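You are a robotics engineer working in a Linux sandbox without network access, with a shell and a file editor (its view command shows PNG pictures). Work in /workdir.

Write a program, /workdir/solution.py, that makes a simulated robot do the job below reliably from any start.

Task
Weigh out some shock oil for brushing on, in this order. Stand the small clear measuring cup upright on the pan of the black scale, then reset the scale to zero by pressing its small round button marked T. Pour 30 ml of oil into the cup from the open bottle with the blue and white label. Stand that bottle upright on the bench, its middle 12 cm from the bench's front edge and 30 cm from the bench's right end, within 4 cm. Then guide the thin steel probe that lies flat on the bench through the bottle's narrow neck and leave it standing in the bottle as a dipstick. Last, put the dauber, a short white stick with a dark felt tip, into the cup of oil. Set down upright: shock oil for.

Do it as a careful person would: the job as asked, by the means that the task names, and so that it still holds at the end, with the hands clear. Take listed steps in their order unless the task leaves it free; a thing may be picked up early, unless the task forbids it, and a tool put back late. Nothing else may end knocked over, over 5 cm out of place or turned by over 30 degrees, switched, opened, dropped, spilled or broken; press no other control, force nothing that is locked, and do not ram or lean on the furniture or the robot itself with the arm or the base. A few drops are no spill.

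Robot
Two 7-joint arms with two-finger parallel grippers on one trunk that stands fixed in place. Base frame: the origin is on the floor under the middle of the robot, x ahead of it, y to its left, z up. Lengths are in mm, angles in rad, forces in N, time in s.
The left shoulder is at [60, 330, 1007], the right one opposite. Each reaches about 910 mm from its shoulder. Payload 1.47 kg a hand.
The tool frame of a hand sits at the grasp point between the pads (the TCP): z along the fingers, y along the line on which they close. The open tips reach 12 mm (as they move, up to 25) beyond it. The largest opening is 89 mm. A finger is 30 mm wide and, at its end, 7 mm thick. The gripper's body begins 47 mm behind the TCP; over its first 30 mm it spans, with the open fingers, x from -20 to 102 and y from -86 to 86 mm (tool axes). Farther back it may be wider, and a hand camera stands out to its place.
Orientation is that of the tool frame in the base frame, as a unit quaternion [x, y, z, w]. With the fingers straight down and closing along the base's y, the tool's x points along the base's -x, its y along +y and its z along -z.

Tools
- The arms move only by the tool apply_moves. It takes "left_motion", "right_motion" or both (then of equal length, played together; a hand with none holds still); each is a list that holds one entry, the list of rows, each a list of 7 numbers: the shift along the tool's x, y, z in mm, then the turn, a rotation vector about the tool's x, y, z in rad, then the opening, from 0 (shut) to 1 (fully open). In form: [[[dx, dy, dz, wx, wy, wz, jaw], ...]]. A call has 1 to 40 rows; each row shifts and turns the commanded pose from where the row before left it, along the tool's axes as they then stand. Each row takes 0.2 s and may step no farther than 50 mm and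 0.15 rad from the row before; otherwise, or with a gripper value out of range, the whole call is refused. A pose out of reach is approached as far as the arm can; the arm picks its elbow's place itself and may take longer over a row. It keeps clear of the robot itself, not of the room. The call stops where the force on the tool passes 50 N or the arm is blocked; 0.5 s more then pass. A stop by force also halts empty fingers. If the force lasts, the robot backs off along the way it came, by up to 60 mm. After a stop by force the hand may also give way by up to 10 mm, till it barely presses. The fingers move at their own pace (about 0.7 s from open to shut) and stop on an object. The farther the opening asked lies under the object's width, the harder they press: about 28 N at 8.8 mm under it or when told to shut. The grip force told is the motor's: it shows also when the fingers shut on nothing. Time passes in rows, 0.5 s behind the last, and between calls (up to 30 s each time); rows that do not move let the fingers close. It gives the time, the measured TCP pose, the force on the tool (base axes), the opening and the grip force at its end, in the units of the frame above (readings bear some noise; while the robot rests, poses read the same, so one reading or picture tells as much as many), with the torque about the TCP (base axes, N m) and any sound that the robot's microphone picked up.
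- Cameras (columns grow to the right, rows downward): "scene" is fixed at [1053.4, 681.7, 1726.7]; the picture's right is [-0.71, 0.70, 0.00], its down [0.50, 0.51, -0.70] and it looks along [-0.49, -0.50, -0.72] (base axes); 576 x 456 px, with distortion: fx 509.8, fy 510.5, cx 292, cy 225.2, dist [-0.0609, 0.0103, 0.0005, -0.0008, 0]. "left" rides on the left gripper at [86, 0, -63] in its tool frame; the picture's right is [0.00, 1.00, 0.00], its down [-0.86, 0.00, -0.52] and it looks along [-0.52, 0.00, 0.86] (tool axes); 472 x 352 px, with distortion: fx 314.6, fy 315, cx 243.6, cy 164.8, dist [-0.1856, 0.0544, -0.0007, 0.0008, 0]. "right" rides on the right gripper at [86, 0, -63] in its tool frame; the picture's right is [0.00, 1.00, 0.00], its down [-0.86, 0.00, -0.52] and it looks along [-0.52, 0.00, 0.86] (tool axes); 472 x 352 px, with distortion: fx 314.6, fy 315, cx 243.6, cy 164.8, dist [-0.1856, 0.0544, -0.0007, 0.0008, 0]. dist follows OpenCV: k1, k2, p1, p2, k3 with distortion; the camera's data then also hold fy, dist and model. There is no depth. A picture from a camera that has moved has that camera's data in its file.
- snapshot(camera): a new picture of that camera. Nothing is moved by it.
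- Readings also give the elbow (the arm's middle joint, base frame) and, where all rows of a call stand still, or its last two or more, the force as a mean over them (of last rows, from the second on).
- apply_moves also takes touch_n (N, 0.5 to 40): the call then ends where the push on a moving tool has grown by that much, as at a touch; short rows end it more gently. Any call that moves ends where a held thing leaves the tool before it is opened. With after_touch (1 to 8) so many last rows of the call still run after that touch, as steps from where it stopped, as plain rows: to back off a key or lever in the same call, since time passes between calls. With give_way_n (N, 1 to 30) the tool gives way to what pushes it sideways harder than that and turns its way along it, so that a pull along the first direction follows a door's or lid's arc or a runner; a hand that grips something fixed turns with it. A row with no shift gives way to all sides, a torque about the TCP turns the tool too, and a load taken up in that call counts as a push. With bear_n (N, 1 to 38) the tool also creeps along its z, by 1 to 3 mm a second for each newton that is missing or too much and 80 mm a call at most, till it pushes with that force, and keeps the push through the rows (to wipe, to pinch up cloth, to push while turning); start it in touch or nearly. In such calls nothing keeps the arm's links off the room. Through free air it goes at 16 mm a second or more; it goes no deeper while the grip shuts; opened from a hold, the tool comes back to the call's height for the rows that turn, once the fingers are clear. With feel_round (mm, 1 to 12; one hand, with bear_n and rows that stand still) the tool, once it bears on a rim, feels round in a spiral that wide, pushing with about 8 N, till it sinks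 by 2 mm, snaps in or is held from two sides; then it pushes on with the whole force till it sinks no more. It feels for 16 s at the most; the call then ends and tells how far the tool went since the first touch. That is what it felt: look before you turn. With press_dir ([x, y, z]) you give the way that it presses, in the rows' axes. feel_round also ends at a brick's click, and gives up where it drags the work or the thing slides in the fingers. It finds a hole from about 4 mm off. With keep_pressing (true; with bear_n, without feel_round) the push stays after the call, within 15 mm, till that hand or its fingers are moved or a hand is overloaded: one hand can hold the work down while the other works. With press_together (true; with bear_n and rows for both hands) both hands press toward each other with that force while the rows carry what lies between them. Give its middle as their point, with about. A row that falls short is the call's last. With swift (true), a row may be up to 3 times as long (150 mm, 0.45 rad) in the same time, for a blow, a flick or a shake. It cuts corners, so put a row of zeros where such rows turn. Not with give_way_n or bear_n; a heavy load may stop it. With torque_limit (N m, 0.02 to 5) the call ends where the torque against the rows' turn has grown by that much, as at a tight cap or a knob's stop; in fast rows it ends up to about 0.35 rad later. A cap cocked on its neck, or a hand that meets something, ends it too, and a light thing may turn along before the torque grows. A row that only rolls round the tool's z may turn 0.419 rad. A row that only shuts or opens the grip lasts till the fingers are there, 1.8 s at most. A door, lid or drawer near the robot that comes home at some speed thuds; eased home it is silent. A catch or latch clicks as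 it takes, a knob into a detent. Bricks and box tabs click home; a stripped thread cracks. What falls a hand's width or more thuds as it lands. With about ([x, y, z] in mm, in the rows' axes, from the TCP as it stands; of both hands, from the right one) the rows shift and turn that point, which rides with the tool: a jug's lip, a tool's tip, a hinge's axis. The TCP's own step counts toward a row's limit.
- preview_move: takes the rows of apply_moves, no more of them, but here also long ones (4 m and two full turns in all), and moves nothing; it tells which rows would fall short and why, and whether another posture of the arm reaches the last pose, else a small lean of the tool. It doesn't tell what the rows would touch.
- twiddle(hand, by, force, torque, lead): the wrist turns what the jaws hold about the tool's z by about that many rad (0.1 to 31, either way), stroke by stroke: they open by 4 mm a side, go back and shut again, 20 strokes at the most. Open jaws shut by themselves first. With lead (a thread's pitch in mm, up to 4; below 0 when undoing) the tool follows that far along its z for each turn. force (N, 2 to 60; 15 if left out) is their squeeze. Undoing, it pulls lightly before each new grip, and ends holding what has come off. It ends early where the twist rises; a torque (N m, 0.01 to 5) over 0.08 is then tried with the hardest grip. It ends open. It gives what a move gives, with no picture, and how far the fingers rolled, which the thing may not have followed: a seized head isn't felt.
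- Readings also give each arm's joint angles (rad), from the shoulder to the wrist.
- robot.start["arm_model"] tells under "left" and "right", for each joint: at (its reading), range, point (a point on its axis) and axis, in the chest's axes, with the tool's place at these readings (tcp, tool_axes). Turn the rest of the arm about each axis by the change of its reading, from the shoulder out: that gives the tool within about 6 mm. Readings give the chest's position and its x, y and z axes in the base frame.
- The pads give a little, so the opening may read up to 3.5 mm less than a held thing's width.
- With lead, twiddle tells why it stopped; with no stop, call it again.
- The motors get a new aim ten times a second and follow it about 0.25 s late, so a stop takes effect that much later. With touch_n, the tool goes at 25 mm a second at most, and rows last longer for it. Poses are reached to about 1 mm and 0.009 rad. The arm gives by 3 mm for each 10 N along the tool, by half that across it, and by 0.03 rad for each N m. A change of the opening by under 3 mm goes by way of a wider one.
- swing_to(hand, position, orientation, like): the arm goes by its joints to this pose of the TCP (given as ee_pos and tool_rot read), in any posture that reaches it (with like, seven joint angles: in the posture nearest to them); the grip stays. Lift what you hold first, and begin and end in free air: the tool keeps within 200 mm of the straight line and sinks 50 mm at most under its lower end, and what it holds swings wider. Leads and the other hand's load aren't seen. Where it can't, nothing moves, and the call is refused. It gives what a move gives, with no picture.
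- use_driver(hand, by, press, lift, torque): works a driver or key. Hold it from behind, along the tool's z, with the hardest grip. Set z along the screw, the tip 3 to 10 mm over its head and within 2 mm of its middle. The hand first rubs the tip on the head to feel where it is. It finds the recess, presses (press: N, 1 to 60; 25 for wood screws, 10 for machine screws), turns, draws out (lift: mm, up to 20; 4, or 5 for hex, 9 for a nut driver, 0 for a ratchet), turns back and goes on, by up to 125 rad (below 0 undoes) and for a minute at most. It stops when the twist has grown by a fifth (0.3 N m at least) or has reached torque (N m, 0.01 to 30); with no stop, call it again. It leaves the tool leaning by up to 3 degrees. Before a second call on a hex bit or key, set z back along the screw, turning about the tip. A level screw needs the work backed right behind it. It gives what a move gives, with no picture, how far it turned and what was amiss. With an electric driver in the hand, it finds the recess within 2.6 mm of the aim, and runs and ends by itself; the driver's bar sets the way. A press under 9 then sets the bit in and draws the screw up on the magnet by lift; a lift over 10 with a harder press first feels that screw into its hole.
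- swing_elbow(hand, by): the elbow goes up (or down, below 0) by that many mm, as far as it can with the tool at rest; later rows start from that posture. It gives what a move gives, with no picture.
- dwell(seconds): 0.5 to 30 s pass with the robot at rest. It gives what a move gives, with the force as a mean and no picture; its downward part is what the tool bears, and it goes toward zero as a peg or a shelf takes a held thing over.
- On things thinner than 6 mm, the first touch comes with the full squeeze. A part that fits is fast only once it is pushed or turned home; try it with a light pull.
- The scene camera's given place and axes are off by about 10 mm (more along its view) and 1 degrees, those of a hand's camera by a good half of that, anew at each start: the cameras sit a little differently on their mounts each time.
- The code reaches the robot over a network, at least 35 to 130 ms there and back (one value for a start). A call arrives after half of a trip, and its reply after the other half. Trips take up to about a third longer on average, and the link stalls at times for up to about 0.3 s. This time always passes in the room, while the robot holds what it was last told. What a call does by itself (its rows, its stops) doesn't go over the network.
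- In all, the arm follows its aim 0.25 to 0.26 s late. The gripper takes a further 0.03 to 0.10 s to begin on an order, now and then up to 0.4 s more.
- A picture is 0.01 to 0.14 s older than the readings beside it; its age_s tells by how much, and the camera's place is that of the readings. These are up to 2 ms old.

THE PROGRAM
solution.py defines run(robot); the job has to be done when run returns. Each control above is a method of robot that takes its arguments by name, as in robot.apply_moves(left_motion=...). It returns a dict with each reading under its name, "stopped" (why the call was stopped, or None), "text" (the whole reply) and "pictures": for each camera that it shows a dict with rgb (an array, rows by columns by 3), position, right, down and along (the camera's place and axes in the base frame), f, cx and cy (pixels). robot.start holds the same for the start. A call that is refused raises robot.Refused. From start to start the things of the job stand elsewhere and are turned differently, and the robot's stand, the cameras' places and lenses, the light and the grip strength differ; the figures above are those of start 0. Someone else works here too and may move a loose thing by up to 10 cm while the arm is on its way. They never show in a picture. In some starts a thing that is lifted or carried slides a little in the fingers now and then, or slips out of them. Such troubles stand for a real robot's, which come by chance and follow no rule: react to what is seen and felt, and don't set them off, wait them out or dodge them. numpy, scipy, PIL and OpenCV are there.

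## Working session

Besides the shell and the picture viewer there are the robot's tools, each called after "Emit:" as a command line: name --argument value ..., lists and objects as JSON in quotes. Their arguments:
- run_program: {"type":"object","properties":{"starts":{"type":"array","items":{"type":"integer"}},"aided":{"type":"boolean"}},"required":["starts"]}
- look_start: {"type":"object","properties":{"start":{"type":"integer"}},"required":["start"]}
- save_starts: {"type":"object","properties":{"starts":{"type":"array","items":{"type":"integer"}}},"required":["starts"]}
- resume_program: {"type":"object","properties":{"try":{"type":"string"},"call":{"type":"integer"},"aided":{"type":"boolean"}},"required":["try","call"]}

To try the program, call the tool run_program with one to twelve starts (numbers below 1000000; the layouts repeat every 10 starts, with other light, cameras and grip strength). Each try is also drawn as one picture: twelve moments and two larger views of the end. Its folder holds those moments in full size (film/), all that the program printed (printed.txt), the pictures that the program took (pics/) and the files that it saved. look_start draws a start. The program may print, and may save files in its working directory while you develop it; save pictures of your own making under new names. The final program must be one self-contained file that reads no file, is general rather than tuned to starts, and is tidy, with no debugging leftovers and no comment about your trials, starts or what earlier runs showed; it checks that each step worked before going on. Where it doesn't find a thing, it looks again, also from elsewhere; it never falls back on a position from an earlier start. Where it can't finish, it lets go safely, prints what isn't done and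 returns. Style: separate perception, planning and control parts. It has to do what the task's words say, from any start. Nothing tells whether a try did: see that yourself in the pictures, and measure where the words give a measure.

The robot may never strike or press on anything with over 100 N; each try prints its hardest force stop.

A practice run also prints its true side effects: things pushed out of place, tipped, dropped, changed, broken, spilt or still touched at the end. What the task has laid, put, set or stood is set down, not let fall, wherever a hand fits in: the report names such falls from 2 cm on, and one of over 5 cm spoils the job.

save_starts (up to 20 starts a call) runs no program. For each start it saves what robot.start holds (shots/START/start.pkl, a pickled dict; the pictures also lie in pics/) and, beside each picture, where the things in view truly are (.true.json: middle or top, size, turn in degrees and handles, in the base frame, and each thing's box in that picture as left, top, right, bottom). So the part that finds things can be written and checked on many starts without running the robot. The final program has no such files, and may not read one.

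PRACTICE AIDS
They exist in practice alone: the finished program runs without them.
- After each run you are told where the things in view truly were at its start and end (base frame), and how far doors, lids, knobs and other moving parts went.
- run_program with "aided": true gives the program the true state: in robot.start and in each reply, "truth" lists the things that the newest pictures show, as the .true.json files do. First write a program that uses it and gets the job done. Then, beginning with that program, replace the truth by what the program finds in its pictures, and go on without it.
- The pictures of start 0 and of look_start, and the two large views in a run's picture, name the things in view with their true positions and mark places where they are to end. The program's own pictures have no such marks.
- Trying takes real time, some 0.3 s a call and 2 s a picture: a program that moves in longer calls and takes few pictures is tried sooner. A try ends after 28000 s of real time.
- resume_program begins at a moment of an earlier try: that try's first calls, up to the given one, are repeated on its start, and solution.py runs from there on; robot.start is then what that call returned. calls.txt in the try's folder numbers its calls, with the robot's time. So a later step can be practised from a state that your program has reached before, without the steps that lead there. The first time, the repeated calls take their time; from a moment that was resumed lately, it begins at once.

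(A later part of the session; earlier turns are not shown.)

```bash
cd /workdir/dev; wc -l src/*.py *.py; cat src/00_head.py src/10_models.py src/20_view.py
```

```text
    89 src/00_head.py
    78 src/10_models.py
    79 src/20_view.py
   100 src/22_scale.py
    73 src/23_digits.py
   235 src/30_plan.py
   181 src/32_steps.py
    97 src/40_control.py
   222 src/50_skills.py
   150 src/60_job.py
     7 calls.py
    40 cam0.py
    40 dbg.py
    21 e1.py
    21 e2.py
    26 e3.py
    54 e4.py
    63 e5.py
    12 e6.py
    65 lib0.py
    46 load.py
    13 mont.py
     6 show.py
    17 stub.py
    45 t_cal.py
    14 t_dig0.py
    17 t_dig1.py
    19 t_dig2.py
    12 t_disp.py
    18 t_hand.py
    20 t_kin.py
     9 t_p2.py
    52 t_plan.py
    37 t_pour.py
    20 t_probe.py
    14 t_prof.py
    18 t_r.py
    21 t_r2.py
    13 t_r3.py
    10 t_swing.py
  2074 total
"""Weigh out 30 ml of shock oil, then stand the probe in the bottle and the dauber in the cup.

The file has five parts: models of the things, perception, planning, control, and the job.
Lengths are in mm, forces in N, and angles in radians unless a name says degrees.
A pose is a 4 x 4 matrix in the robot's base frame.
"""
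import functools
import itertools
from dataclasses import dataclass, replace

import cv2
import numpy as np
from scipy import ndimage
from scipy.optimize import least_squares, minimize
from scipy.spatial import cKDTree
from scipy.spatial.transform import Rotation

UP = np.array([0.0, 0.0, 1.0])
HANDS = ("left", "right")


class Trouble(Exception):
    """A step did not work out."""


# ======================================================================================
# Geometry
# ======================================================================================

def unit(vector):
    vector = np.asarray(vector, float)
    return vector / np.linalg.norm(vector, axis=-1, keepdims=True)


def heading(angle):
    return np.array([np.cos(angle), np.sin(angle), 0.0])


def bearing(vector):
    return np.arctan2(vector[1], vector[0])


def turn(rotation_vector):
    return cv2.Rodrigues(np.asarray(rotation_vector, float))[0]


def turn_between(first, second):
    """Rotation vector, in the axes of `first`, that leads from one rotation to another."""
    return Rotation.from_matrix(first[:3, :3].T @ second[:3, :3]).as_rotvec()


def make_pose(position, rotation=np.eye(3)):
    pose = np.eye(4)
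    pose[:3, :3], pose[:3, 3] = rotation, position
    return pose


def shifted(pose, shift):
    return make_pose(pose[:3, 3] + shift, pose[:3, :3])


def carry(pose, points):
    """Points given in the frame `pose`, expressed in that frame's parent."""
    return np.asarray(points, float) @ pose[:3, :3].T + pose[:3, 3]


def tool_axes(yaw, pitch, roll=0.0):
    """Fingers along `yaw`, dipping by `pitch`; without roll the hand's camera is on top."""
    along = np.cos(pitch) * heading(yaw) - np.sin(pitch) * UP
    top = np.sin(pitch) * heading(yaw) + np.cos(pitch) * UP
    return np.column_stack([top, np.cross(along, top), along]) @ turn([0, 0, roll])


def tool_yaw(pose):
    return bearing(np.cross(UP, pose[:3, 1]))


def part_way(start, goal, share):
    position = start[:3, 3] + share * (goal[:3, 3] - start[:3, 3])
    return make_pose(position, start[:3, :3] @ turn(share * turn_between(start, goal)))


def steps_between(start, goal, step, angle):
    """Poses on the straight way from `start` (left out) to `goal`."""
    length, spin = np.linalg.norm(goal[:3, 3] - start[:3, 3]), np.linalg.norm(turn_between(start, goal))
    count = max(1, int(np.ceil(max(length / step, spin / angle) - 1e-9)))
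    return [part_way(start, goal, i / count) for i in range(1, count)] + [goal]


# ======================================================================================
# Models of the things and of the hand
# ======================================================================================

@dataclass(frozen=True)
class Thing:
    """A thing that is round about its own z axis. Its frame lies in the middle of its foot."""
    name: str
    profile: tuple  # (height, radius) from the foot up

    @property
    def height(self):
        return self.profile[-1][0]

    def radius(self, height):
        return np.interp(height, *zip(*self.profile))

    @functools.cache
    def skin(self):
        """Points on the surface, in the thing's frame."""
        heights = np.linspace(0, self.height, int(self.height / 6) + 2)
        angles = np.linspace(0, 2 * np.pi, 16, endpoint=False)
        return np.array([self.radius(h) * heading(a) + h * UP for h in heights for a in angles])

    def distance(self, pose, points):
        local = (points - pose[:3, 3]) @ pose[:3, :3]
        aside = np.hypot(local[:, 0], local[:, 1]) - self.radius(local[:, 2])
        beyond = np.maximum(local[:, 2] - self.height, -local[:, 2])
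        return np.hypot(np.maximum(aside, 0), np.maximum(beyond, 0)) + np.minimum(np.maximum(aside, beyond), 0)


CUP = Thing("cup", ((0, 18.5), (50, 24.7)))
BOTTLE = Thing("bottle", ((0, 16), (3, 18), (68, 18), (75, 16.3), (82, 12), (85, 12), (85.1, 9.3), (98, 9.3)))
DAUBER = Thing("dauber", ((0, 11), (14, 11), (14.1, 7), (70, 5)))
PROBE = Thing("probe", ((0, 1), (5, 1.7), (78, 1.7), (82, 3.5), (150, 3.5)))  # its foot is its tip

# The scale's frame lies in the middle of its display; x leads to the pan, y to the left.
DISPLAY_SIZE = np.array([24.2, 60.2])
SCALE_HEIGHT = 18.0
SCALE_MIDDLE, SCALE_HALF = np.array([85.5, 0, -9]), np.array([110, 85, 9])
PAN = np.array([103.5, 0, 0])
TARE_BUTTON = np.array([0, -55.0, 3])

CLUTTER_HEIGHT = 20.0  # small things that lie about are allowed for everywhere on the bench
CROWDED_FROM = 335.0   # this far behind the display the bench is full of tall things

FULL_GAP = 89.0


def finger_reach(gap):
    """How far the fingertips stand out beyond the TCP; the fingers swing on 55 mm links."""
    return np.sqrt(55 ** 2 - (gap / 2 - 9) ** 2) - 30


def box_skin(low, high, spacing):
    counts = np.ceil(np.subtract(high, low) / spacing).astype(int) + 1
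    grids = [np.linspace(*span) for span in zip(low, high, counts)]
    points = np.stack(np.meshgrid(*grids), -1).reshape(-1, 3)
    return points[np.any(np.isclose(points, low) | np.isclose(points, high), axis=1)]


@functools.cache
def hand_balls(gap):
    """Gripper, camera and flange as balls (x, y, z, radius) in the tool frame."""
    tip, half = finger_reach(gap), gap / 2
    knuckle = np.array([0, 42 + 0.42 * gap, -38 - 0.3 * gap])
    finger = np.vstack([box_skin([-15, half, tip - 11], [15, half + 7, tip], 7.5),
                        box_skin([-15, half, tip - 40], [15, half + 13, tip - 11], 7.5)])
    links = np.vstack([np.linspace([0, half + 9, tip - 46], knuckle, 5), np.linspace(knuckle, [0, 42, -85], 5)])
    body = box_skin([-1, -51, -150], [1, 51, -47], [0.3, 9, 9])
    body[:, 0] *= np.interp(body[:, 2], [-150, -56, -47], [38, 28, 22])
    parts = [(finger, 0), (finger * [1, -1, 1], 0), (links, 11), (links * [1, -1, 1], 11), (body, 0),
             (box_skin([-58, -18, -118], [-33, 18, -80], 9), 0),
             (np.linspace([35, 0, -120], [80, 0, -88], 6), 8), (np.array([[90, 0, -78]]), 23),
             (np.linspace([0, 0, -165], [0, 0, -265], 6), 42)]
    return np.vstack([np.c_[points, np.full(len(points), radius)] for points, radius in parts])


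# ======================================================================================
# Perception: cameras
# ======================================================================================

class View:
    """A picture with its camera. `mount` corrects the camera's given place and axes."""

    def __init__(self, picture, mount=np.zeros(6), robot_balls=None):
        self.rgb = picture["rgb"].astype(np.float32)
        left, _, right = np.linalg.svd(np.column_stack([picture[axis] for axis in ("right", "down", "along")]))
        self.given = make_pose(picture["position"], left @ right)
        self.focal = np.array([picture["f"], picture.get("fy", picture["f"])])
        self.centre = np.array([picture["cx"], picture["cy"]])
        self.distortion = np.array(picture.get("dist", np.zeros(5)), float)
        self.robot_balls = robot_balls
        self.remount(mount)

    def remount(self, mount):
        self.mount = mount
        self.pose = self.given @ make_pose(mount[:3], turn(mount[3:]))
        self.eye = self.pose[:3, 3]

    def project(self, points):
        local = (np.asarray(points, float) - self.eye) @ self.pose[:3, :3]
        depth = np.maximum(local[..., 2], 1e-3)
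        x, y = np.clip(local[..., 0] / depth, -9, 9), np.clip(local[..., 1] / depth, -9, 9)
        k1, k2, p1, p2, k3 = self.distortion
        square = np.minimum(x * x + y * y, 1.5)
        gain = 1 + square * (k1 + square * (k2 + square * k3))
        bent = [x * gain + 2 * p1 * x * y + p2 * (square + 2 * x * x),
                y * gain + 2 * p2 * x * y + p1 * (square + 2 * y * y)]
        return np.stack(bent, -1) * self.focal + self.centre

    def rays(self, pixels):
        matrix = np.array([[self.focal[0], 0, self.centre[0]], [0, self.focal[1], self.centre[1]], [0, 0, 1]])
        flat = cv2.undistortPointsIter(np.asarray(pixels, float).reshape(-1, 1, 2), matrix, self.distortion,
                                       None, None, (cv2.TERM_CRITERIA_COUNT, 15, 0)).reshape(-1, 2)
        return unit(np.c_[flat, np.ones(len(flat))] @ self.pose[:3, :3].T)

    def on_level(self, pixels, height):
        rays = self.rays(pixels)
        return self.eye + rays * (height - self.eye[2]) / rays[:, 2:]

    def pixel_size(self, point):
        return np.linalg.norm(point - self.eye) / self.focal[0]

    def sample(self, image, points):
        """Values of `image` where a two-dimensional array of points shows; zero outside the picture."""
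        return look_up(image, self.project(points))

    def free(self):
        """1 where the picture shows the room, 0 at its border and where the robot is in the way."""
        mask = np.zeros(self.rgb.shape[:2], np.uint8)
        mask[2:-2, 2:-2] = 1
        if self.robot_balls is not None:
            depths = (self.robot_balls[:, :3] - self.eye) @ self.pose[:3, 2]
            ahead = depths > self.robot_balls[:, 3] + 30
            balls, depths = self.robot_balls[ahead], depths[ahead]
            for pixel, radius in zip(self.project(balls[:, :3]), (balls[:, 3] + 4.5) * self.focal[0] / depths):
                cv2.circle(mask, (int(pixel[0]), int(pixel[1])), int(radius) + 1, 0, -1)
        return mask.astype(np.float32)


def look_up(image, pixels):
    pixels = pixels.astype(np.float32)
    return cv2.remap(image, pixels[..., 0], pixels[..., 1], cv2.INTER_LINEAR)


def level_grid(frame, xs, ys):
    """Points on the plane z = 0 of `frame`: rows go with `xs` and columns with `ys`."""
    x, y = np.meshgrid(xs, ys, indexing="ij")
    return carry(frame, np.stack([x, y, np.zeros_like(x)], -1))


def yellowness(rgb):
    return np.log((rgb[..., 0] + 10) / (rgb[..., 2] + 10))
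```

```bash
cd /workdir/dev; cat src/30_plan.py
```

```text
# ======================================================================================
# Planning: the arms and the room
# ======================================================================================

class Chain:
    """Kinematics of one arm, from the model that the robot hands out."""

    EASE = np.array([0, 0, 0.4, 0, 0.15, 0, 0.01])  # pull of each joint towards zero
    MARGIN = np.array([0.4] * 6 + [0.14])           # liked distance from each joint's ends

    def __init__(self, model, chest):
        self.points = carry(chest, model["point"])
        self.axes = unit(np.array(model["axis"]) @ chest[:3, :3].T)
        self.at = np.array(model["at"])
        self.low, self.high = np.array(model["range"]).T
        self.tool = chest @ make_pose(model["tcp"], np.array(model["tool_axes"]).T)
        self.shoulder = self.points[0]

    def forward(self, joints):
        """The tool's pose, and a point on and the direction of each joint's axis."""
        rotation, shift = np.eye(3), np.zeros(3)
        points, axes = np.empty((7, 3)), np.empty((7, 3))
        for i, change in enumerate(joints - self.at):
            points[i], axes[i] = rotation @ self.points[i] + shift, rotation @ self.axes[i]
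            rotation = rotation @ turn(self.axes[i] * change)
            shift = points[i] - rotation @ self.points[i]
        return make_pose(shift, rotation) @ self.tool, points, axes

    def solve(self, pose, joints, rounds=10, easing=0):
        """Joint angles for `pose` by the least motion from `joints`, as the arm finds them, or None."""
        for i in range(rounds + easing):
            tool, points, axes = self.forward(joints)
            error = np.r_[(pose[:3, 3] - tool[:3, 3]) / 300, cv2.Rodrigues(pose[:3, :3] @ tool[:3, :3].T)[0].ravel()]
            size = np.linalg.norm(error)
            if size < 3e-3 and i >= easing:
                return joints
            jacobian = np.vstack([np.cross(axes, tool[:3, 3] - points).T / 300, axes.T])
            inverse = jacobian.T @ np.linalg.inv(jacobian @ jacobian.T + (1e-4 + 0.05 * size) * np.eye(6))
            step = inverse @ error
            if i < easing:
                step += self.easing_step(joints, np.linalg.svd(jacobian)[2][-1])
            joints = np.clip(joints + step / max(1.0, 2 * np.abs(step).max()), self.low, self.high)
        return None

    def easing_step(self, joints, free):
        """A step along `free`, which leaves the tool in place, to less twist and away from the joints' ends."""
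        excess = joints - np.clip(joints, self.low + self.MARGIN, self.high - self.MARGIN)
        pull, stiffness = self.EASE * joints + 20 * excess, self.EASE + 20 * (excess != 0)
        return free * np.clip(-0.6 * (free @ pull) / (free ** 2 @ stiffness + 0.05), -0.25, 0.25)

    def easy_postures(self, pose):
        """Joint angles for `pose` with the elbow up and the wrist little twisted: none, one, or one each way round."""
        seed = np.array([0, 0.2, 0, 1.8, 0, 0, 0])
        seed[0] = bearing(pose[:3, 3] - 150 * pose[:3, 2] - self.shoulder) * np.sign(self.axes[0][2])
        for joint, angles in ((5, np.linspace(-1.2, 1.6, 5)), (6, np.linspace(-2.8, 2.8, 7))):
            tries = [np.where(np.arange(7) == joint, angle, seed) for angle in angles]
            column = 2 if joint == 5 else 0
            seed = max(tries, key=lambda joints: self.forward(joints)[0][:3, column] @ pose[:3, column])
        seeds = [seed] + [seed * [1, 1, 1, 1, 1, 1, -1]] * int(abs(seed[6]) > 2.7)
        postures = [self.solve(pose, seed, easing=16) for seed in seeds]
        return [joints for joints in postures if joints is not None]

    def slack(self, joints):
        """1 if the arm is well away from its joints' ends and from full stretch, down to 0 if it is there."""
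        ends = np.minimum(joints - self.low, self.high - joints) / self.MARGIN
        return min(1.0, ends.min(), (joints[3] - 0.5) / 0.5)

    def balls(self, joints):
        """Forearm and wrist as balls (x, y, z, radius) in the base frame."""
        _, points, axes = self.forward(joints)
        forearm = np.linspace(points[3], points[5], 6)
        wrist = points[5] + np.outer([-55, 0, 55], axes[5])
        return np.vstack([np.c_[forearm, np.full(6, 60)], np.c_[wrist, np.full(3, 50)]])


def box_distance(local, half):
    beyond = np.abs(local) - half
    return np.linalg.norm(np.maximum(beyond, 0), axis=1) + np.minimum(beyond.max(axis=1), 0)


class Room:
    """What is known of the bench and the things on it."""

    def __init__(self, scale):
        self.scale = scale
        self.bench = None  # frame at the front right corner of the bench top: x inwards, y to the left
        self.things = {}  # Thing -> pose, for the things that no hand holds
        self.clutter = BOTTLE.height  # height kept free everywhere; lowered once the things are found

    @property
    def top(self):
        return self.scale[2, 3] - SCALE_HEIGHT

    def by_scale(self, points):
        return (points - self.scale[:3, 3]) @ self.scale[:3, :3]

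    def grounded(self, points):
        """The points, put down on the scale or on the bench."""
        on_scale = np.all(np.abs(self.by_scale(points) - SCALE_MIDDLE)[..., :2] < SCALE_HALF[:2], axis=-1)
        return points * [1, 1, 0] + (self.top + SCALE_HEIGHT * on_scale)[..., None] * UP

    def distance(self, points, skip, clutter):
        """Distance of each point from the nearest obstacle."""
        local = self.by_scale(points)
        above = points[:, 2] - self.top - clutter
        if self.bench is not None:
            in_front = (self.bench[:3, 3] - points) @ self.bench[:3, 0] - 10
            above = np.where(in_front > 0, np.hypot(in_front, np.maximum(above, 0)), above)
        spans = [above, box_distance(local - SCALE_MIDDLE, SCALE_HALF),
                 box_distance(local - [1000 + CROWDED_FROM, 0, 0], [1000, 2000, 140])]
        spans += [thing.distance(pose, points) for thing, pose in self.things.items() if thing not in skip]
        return np.min(spans, axis=0)


class Cloud:
    """An obstacle made of balls."""

    def __init__(self, balls):
        self.radii, self.tree = np.append(balls[:, 3], 0), cKDTree(balls[:, :3])

    def distance(self, points):
        spans, nearest = self.tree.query(points, k=4, distance_upper_bound=200)
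        return (spans - self.radii[nearest]).min(axis=1)


@dataclass
class Load:
    thing: Thing
    pose: np.ndarray    # of the thing in the tool frame
    origin: np.ndarray  # the pose that it was taken from

    def tool_pose(self, pose):
        """Where the tool must be for the thing to be at `pose`."""
        return pose @ np.linalg.inv(self.pose)


@dataclass
class Way:
    """Straight moves through `corners`, as simulated."""
    corners: list
    first_joints: np.ndarray
    joints: np.ndarray
    clearance: float
    slack: float

    @property
    def merit(self):
        return min(self.clearance, 20) / 20 + self.slack


@dataclass(frozen=True)
class Mover:
    """Checks the moves of one arm while the other one rests."""
    chain: Chain
    room: Room
    other: Cloud
    gap: float
    load: Load
    clutter: float
    skip: tuple = ()  # things that the hand may come close to
    into: tuple = ()  # things that only the load may come close to

    def but(self, **changes):
        return replace(self, **changes)

    def balls(self, pose, joints):
        """Hand, arm and load as balls in the base frame."""
        hand = hand_balls(round(self.gap))
        balls = [np.c_[carry(pose, hand[:, :3]), hand[:, 3]]]
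        if joints is not None:
            balls.append(self.chain.balls(joints))
        if self.load is not None:
            balls.append(np.pad(carry(pose @ self.load.pose, self.load.thing.skin()), ((0, 0), (0, 1))))
        return np.vstack(balls)

    def clearance(self, pose, joints):
        """Least distance from the room and, less a margin, from the other arm."""
        balls = self.balls(pose, joints)
        own = len(balls) - (len(self.load.thing.skin()) if self.load else 0)
        sparse = np.vstack([balls[::7], balls[balls[:, 3] > 20]])
        spans = [self.room.distance(balls[:own, :3], self.skip, self.clutter) - balls[:own, 3],
                 self.other.distance(sparse[:, :3]) - sparse[:, 3] - 20]
        if self.load:
            spans.append(self.room.distance(balls[own:, :3], self.skip + self.into, self.clutter))
        return np.concatenate(spans).min()

    def follow(self, joints, start, corners, least=-np.inf):
        """The way through `corners`, or None if the arm cannot keep to it with `least` clearance."""
        first_joints, clearance, slack = joints, np.inf, np.inf
        for before, goal in zip([start] + corners, corners):
            for pose in steps_between(before, goal, 20, 0.09):
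                previous, joints = joints, self.chain.solve(pose, joints)
                if joints is None or np.abs(joints - previous).max() > 0.4:
                    return None
                clearance = min(clearance, self.clearance(pose, joints))
                slack = min(slack, self.chain.slack(joints))
                if clearance < least:
                    return None
        return Way(corners, first_joints, joints, clearance, slack)

    def easy_ways(self, corners, least):
        """The clear ways through `corners` that begin at the first one in an easy posture."""
        if self.clearance(corners[0], None) < least:
            return []
        ways = [self.follow(joints, corners[0], corners, least) for joints in self.chain.easy_postures(corners[0])]
        return [way for way in ways if way and way.slack > 0.25]

    def route(self, joints, start, goal):
        """The lowest clear way to `goal`, or None."""
        wanted = min(22, self.clearance(start, joints) - 1.5, max(self.clearance(goal, None) - 1.5, 3))
        level = max(start[2, 3], goal[2, 3])
        for rise in (None, 0, 30, 60, 100, 150):
            corners = [goal]
            if rise is not None:
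                corners = [shifted(pose, (level + rise - pose[2, 3]) * UP) for pose in (start, goal)] + corners
            way = self.follow(joints, start, corners, wanted)
            if way and way.slack > min(0.2, self.chain.slack(joints) - 0.05):
                return way
        return None

    def swept(self, joints, corners):
        """Balls that fill the space which arm, hand and load take at `corners`."""
        postures = itertools.accumulate(corners, lambda angles, pose: self.chain.solve(pose, angles, 30), initial=joints)
        return np.vstack([self.balls(pose, angles) for pose, angles in zip(corners, list(postures)[1:])])

    def swing_clearance(self, joints, goal_joints):
        between = np.linspace(joints, goal_joints, 16)
        return min(self.clearance(self.chain.forward(angles)[0], angles) for angles in between)

    def sees(self, eye, targets):
        """True if neither the other arm nor a thing is between `eye` and the targets."""
        lines = np.linspace(eye[None], targets, 30)[:-1].reshape(-1, 3)
        spans = [thing.distance(pose, lines) for thing, pose in self.room.things.items() if thing not in self.skip]
        return np.min(spans + [self.other.distance(lines) - 4]) > 2
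```

```bash
cd /workdir/dev; cat src/32_steps.py src/40_control.py
```

```text
# ======================================================================================
# Planning: travel, looks, grasps, set-downs and the pour
# ======================================================================================

@dataclass
class Swing:
    """A move by the joints."""
    pose: np.ndarray
    joints: np.ndarray


def plan_travel(mover, joints, start, way):
    """Ways and swings that bring the arm to the beginning of `way`, able to go along it, or None."""
    goal = way.corners[0]
    stays_upright = mover.load is not None and mover.load.thing in (CUP, BOTTLE)
    direct = mover.route(joints, start, goal)
    if direct and (stays_upright or np.abs(direct.joints - way.first_joints).max() < 0.45):
        onward = mover.follow(direct.joints, goal, way.corners)
        if onward and onward.slack > 0.2:
            return [direct]
    for height in () if stays_upright else (200, 260, 320):
        high = [shifted(pose, max(20, mover.room.top + height - pose[2, 3]) * UP) for pose in (start, goal)]
        rise, descent = mover.route(joints, start, high[0]), mover.route(way.first_joints, goal, high[1])
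        if rise and descent and mover.swing_clearance(rise.joints, descent.joints) > 45:
            return [rise, Swing(high[1], descent.joints), replace(way, corners=[goal])]
    return None


@dataclass(frozen=True)
class Look:
    """A wish for a picture. Angles are degrees; the yaw counts from the arm's own direction."""
    yaw: float
    pitch: float
    distance: float
    roll: float = 0.0
    spot: tuple = (0.0, -0.15)  # where the target is to show: tangents to the right and down


def plan_looks(mover, camera, target, wish, spread):
    """Places from which `camera` sees the points `target + spread`, the nearest to `wish` first."""
    outward = bearing(target - mover.chain.shoulder)
    changes = itertools.product((0, -15, 15, -30, 30, -50, 50), (0, 12, -10, 25), (0, 35, 70, 120))
    for yaw, pitch, farther in sorted(changes, key=lambda change: np.abs(change) @ [1, 1.1, 0.45]):
        axes = tool_axes(outward + np.radians(wish.yaw + yaw), *np.radians([wish.pitch + pitch, wish.roll]))
        sight = carry(camera, (wish.distance + farther) * unit([*wish.spot, 1]))
        pose = make_pose(target - axes @ sight, axes)
        if mover.sees(carry(pose, camera[:3, 3]), target + spread):
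            yield from mover.easy_ways([pose], least=22)


@dataclass(frozen=True)
class Grip:
    """How a thing is taken."""
    height: float   # on the thing's axis
    pad: tuple      # the point of the tool frame that is put there
    pitches: tuple  # degrees, the best first
    gap: float      # for the approach
    opening: float  # asked for while holding
    width: float    # that the fingers read while holding
    release: float  # opening that sets the thing free


GRIPS = {
    CUP: Grip(47, (0, 0, 0), (65, 75, 55, 85), 76, 42, 48, 70),
    BOTTLE: Grip(46, (0, 0, 0), (27, 35, 45), 80, 20, 35, 70),
    DAUBER: Grip(60, (-7, 0, 18.5), (68, 58, 78, 48), 50, 0, 9.5, 30),
    PROBE: Grip(122, (0, 0, 22), (90,), 34, 0, 6, 30),
}


def best_first(rated):
    return [choice for _, choice in sorted(rated, key=lambda entry: entry[0])]


def approach_start(grasp, room):
    """Where the hand waits, above all things, before it goes down to `grasp`."""
    dip = min(np.pi / 2, np.arcsin(-np.clip(grasp[2, 2], -1, 1)) + np.radians(25))
    rise = room.top + BOTTLE.height + 50 - grasp[2, 3]
    return shifted(grasp, max(rise, 50) * (UP - heading(bearing(grasp[:3, 2])) / np.tan(dip)))


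def grasp_pose(thing, pose, yaw, degrees):
    grip, axes = GRIPS[thing], tool_axes(yaw, np.radians(degrees))
    return make_pose(carry(pose, grip.height * UP) - axes @ grip.pad, axes)


def plan_grasps(mover, thing, destination):
    """Clear ways down to grasps with which the thing can be brought over `destination`, the best first."""
    pose, grip, chain = mover.room.things[thing], GRIPS[thing], mover.chain
    mover = mover.but(gap=grip.gap, clutter=-30 if thing is PROBE else 0, skip=(thing,))
    if thing is PROBE:  # across the handle, with the camera at its end
        yaws = [(bearing(pose[:3, 2]) + askew, 2 * abs(askew)) for askew in np.radians([0, -4, 4, -8, 8])]
    else:
        outward = bearing(pose[:3, 3] - chain.shoulder)
        yaws = [(outward + aside, 0.15 * aside ** 2) for aside in np.radians(np.arange(-105, 106, 15))]
    rated = []
    for rank, pitch in enumerate(grip.pitches):
        there = grasp_pose(thing, make_pose(destination + 70 * UP), bearing(destination - chain.shoulder), pitch)
        reach = max(map(chain.slack, chain.easy_postures(there)), default=-1)
        for yaw, against in yaws:
            grasp = grasp_pose(thing, pose, yaw, pitch)
            for way in mover.easy_ways([approach_start(grasp, mover.room), grasp], least=4):
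                rated.append((0.12 * rank + against + 0.2 * abs(way.joints[2]) - way.merit - reach, way))
    return best_first(rated)


def centred(pose):
    """A thing's pose in the tool frame once the pads have closed on it: its axis lies midway between them."""
    axis = unit(pose[:3, 2] * [1, 0, 1])
    return make_pose(pose[:3, 3] * [1, 0, 1], np.column_stack([np.cross([0, 1, 0], axis), [0, 1, 0], axis]))


def upright(load, foot, yaw):
    """Tool pose that holds the load upright on `foot`, with the hand turned to `yaw`."""
    pose = load.tool_pose(np.eye(4))
    return make_pose(foot, turn((yaw - tool_yaw(pose)) * UP)) @ pose


def plan_set_downs(mover, start, foot, hover, into=(), favoured=0.0):
    """Clear ways on which the load goes down by `hover` to `foot` and the hand withdraws, the best first."""
    outward = bearing(foot - mover.chain.shoulder)
    below = mover.but(load=None, gap=GRIPS[mover.load.thing].release, clutter=0, skip=into)
    rated = []
    for aside in np.radians(np.arange(-90, 91, 15)):
        goal = upright(mover.load, foot, outward + aside)
        against = 0.3 * (aside - favoured) ** 2 + 0.1 * np.linalg.norm(turn_between(start, goal))
        for way in below.easy_ways([shifted(goal, hover * UP), goal, withdrawn(goal, mover.room)], least=4):
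            rated.append((against - way.merit, way))
    return best_first(rated)


def withdrawn(pose, room):
    """Where the open hand goes when it has let go at `pose`."""
    return shifted(pose, -60 * pose[:3, 2]) if pose[2, 2] > -0.2 else approach_start(pose, room)


def plan_presses(mover, button):
    """Clear ways on which the shut fingers come straight down to just above `button`, the best first."""
    outward = bearing(button - mover.chain.shoulder)
    rated = []
    for aside in np.radians(np.arange(-60, 61, 15)):
        close = make_pose(button + (finger_reach(0) + 5) * UP, tool_axes(outward + aside, np.pi / 2))
        for way in mover.but(gap=0, clutter=0).easy_ways([shifted(close, 70 * UP), close], least=4):
            rated.append((0.15 * aside ** 2 - way.merit, way))
    return best_first(rated)


@dataclass(frozen=True)
class Pour:
    """The bottle tilts towards `azimuth`, from an upright pose with the hand turned to `yaw`."""
    azimuth: float
    yaw: float

    READY, STEEPEST = 40.0, 104.0  # degrees of tilt

    def pose(self, load, cup, degrees):
        """Tool pose that holds the bottle's lip over the cup."""
        tilt, forward = np.radians(degrees), heading(self.azimuth)
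        above = np.interp(degrees, (40, 55, 70, 85, 100), (62, 40, 22, 15, 11))
        short = np.interp(degrees, (40, 55, 70, 100), (26, 14, 9, 6))
        lip = cup[:3, 3] + (CUP.height + above) * UP - short * forward
        standing = upright(load, -BOTTLE.height * UP - BOTTLE.radius(BOTTLE.height) * forward, self.yaw)
        return make_pose(lip, turn(tilt * np.cross(UP, forward))) @ standing

    def sweep(self, load, cup):
        return [self.pose(load, cup, degrees) for degrees in np.linspace(self.READY, self.STEEPEST, 9)]


def plan_pours(mover):
    """Pours that the arm can go through with, each with its way, the best first."""
    cup = mover.room.things[CUP]
    outward = bearing(cup[:3, 3] - mover.chain.shoulder)
    inward = -np.sign(mover.chain.shoulder[1])
    rated = []
    for aside, across in itertools.product(np.radians([-20, -5, 10, 25, 40, 55]), np.radians([30, 45, 60, 75])):
        pour = Pour(outward + inward * (aside + across), outward + inward * aside)
        for way in mover.but(into=(CUP,), clutter=10).easy_ways(pour.sweep(mover.load, cup), least=10):
            rated.append((0.2 * (aside - 0.5) ** 2 + 0.4 * (across - 0.9) ** 2 - way.merit, (pour, way)))
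    return best_first(rated)


# ======================================================================================
# Control: one arm
# ======================================================================================

class Arm:
    """One arm: its readings, its commanded pose and its moves."""

    def __init__(self, robot, side, readings):
        self.robot, self.side, self.readings = robot, side, readings
        chest = make_pose(readings["chest position"], np.array(readings["chest axes"]).T)
        self.chain = Chain(readings["arm_model"][side], chest)
        self.camera = np.linalg.inv(self.pose) @ View(readings["pictures"][side]).pose  # in the tool frame
        self.mount = np.zeros(6)
        self.aim = self.pose
        self.opening = FULL_GAP
        self.load = None

    @property
    def pose(self):
        rotation = Rotation.from_quat(self.readings[self.side + "_tool_rot"]).as_matrix()
        return make_pose(self.readings[self.side + "_ee_pos"], rotation)

    @property
    def joints(self):
        return np.array(self.readings[self.side + "_joint angles"])

    @property
    def gap(self):
        return self.readings[self.side + "_finger_gap"]

    def balls(self):
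        hand = hand_balls(round(self.gap))
        return np.vstack([np.c_[carry(self.pose, hand[:, :3]), hand[:, 3]], self.chain.balls(self.joints)])

    def is_at(self, pose, distance=6.0, angle=0.04):
        return (np.linalg.norm(self.pose[:3, 3] - pose[:3, 3]) < distance
                and np.linalg.norm(turn_between(self.pose, pose)) < angle)

    def play(self, poses, **options):
        """One row for each pose. Returns why the arm stopped early, or None."""
        for first in range(0, len(poses), 40):
            rows = []
            for pose in poses[first:first + 40]:
                shift = self.aim[:3, :3].T @ (pose[:3, 3] - self.aim[:3, 3])
                rows.append([*shift.tolist(), *turn_between(self.aim, pose).tolist(), self.opening / FULL_GAP])
                self.aim = pose
            reply = self.robot.apply_moves(**{self.side + "_motion": [rows]}, **options)
            self.readings.update(reply)
            if reply["stopped"] or not self.is_at(self.aim):
                self.aim = self.pose
                return reply["stopped"] or "it fell short"
        return None

    def move(self, *goals, step=45.0, angle=0.14, **options):
        """Straight moves through `goals`, with a gentle start and end."""
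        poses, start = [], self.aim
        for goal in goals:
            poses += steps_between(start, goal, step, angle)
            start = goal
        first, before_last = poses[0], ([self.aim] + poses)[-2]
        poses[-1:] = [part_way(before_last, poses[-1], 0.7), poses[-1], poses[-1]]
        if len(poses) > 3:
            poses.insert(0, part_way(self.aim, first, 0.3))
        stop = self.play(poses, **options)
        if stop:
            raise Trouble(f"the {self.side} arm stopped: {stop}")

    def trim(self, goal, tolerance=0.8):
        """Take out what the arm's friction left of the way to `goal`."""
        for _ in range(2):
            error = goal[:3, 3] - self.pose[:3, 3]
            if not tolerance < np.linalg.norm(error) < 6:
                break
            self.play([shifted(self.aim, 0.7 * error)])

    def touch(self, direction, distance, force=2.5, step=1.0):
        """Creep along `direction`; True if something was met within `distance`."""
        goal = shifted(self.aim, distance * direction)
        return self.play(steps_between(self.aim, goal, step, 1), touch_n=force) is not None

    def swing(self, pose, joints):
        reply = self.robot.swing_to(hand=self.side, position=pose[:3, 3].tolist(), like=joints.tolist(),
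                                    orientation=Rotation.from_matrix(pose[:3, :3]).as_quat().tolist())
        self.readings.update(reply)
        self.aim = pose
        if reply["stopped"] or not self.is_at(pose):
            self.aim = self.pose
            raise Trouble(f"the {self.side} arm stopped: {reply['stopped']}")

    def set_opening(self, opening):
        self.opening = float(opening)
        self.play([self.aim])

    def wait(self, seconds):
        self.readings.update(self.robot.dwell(seconds=seconds))
```

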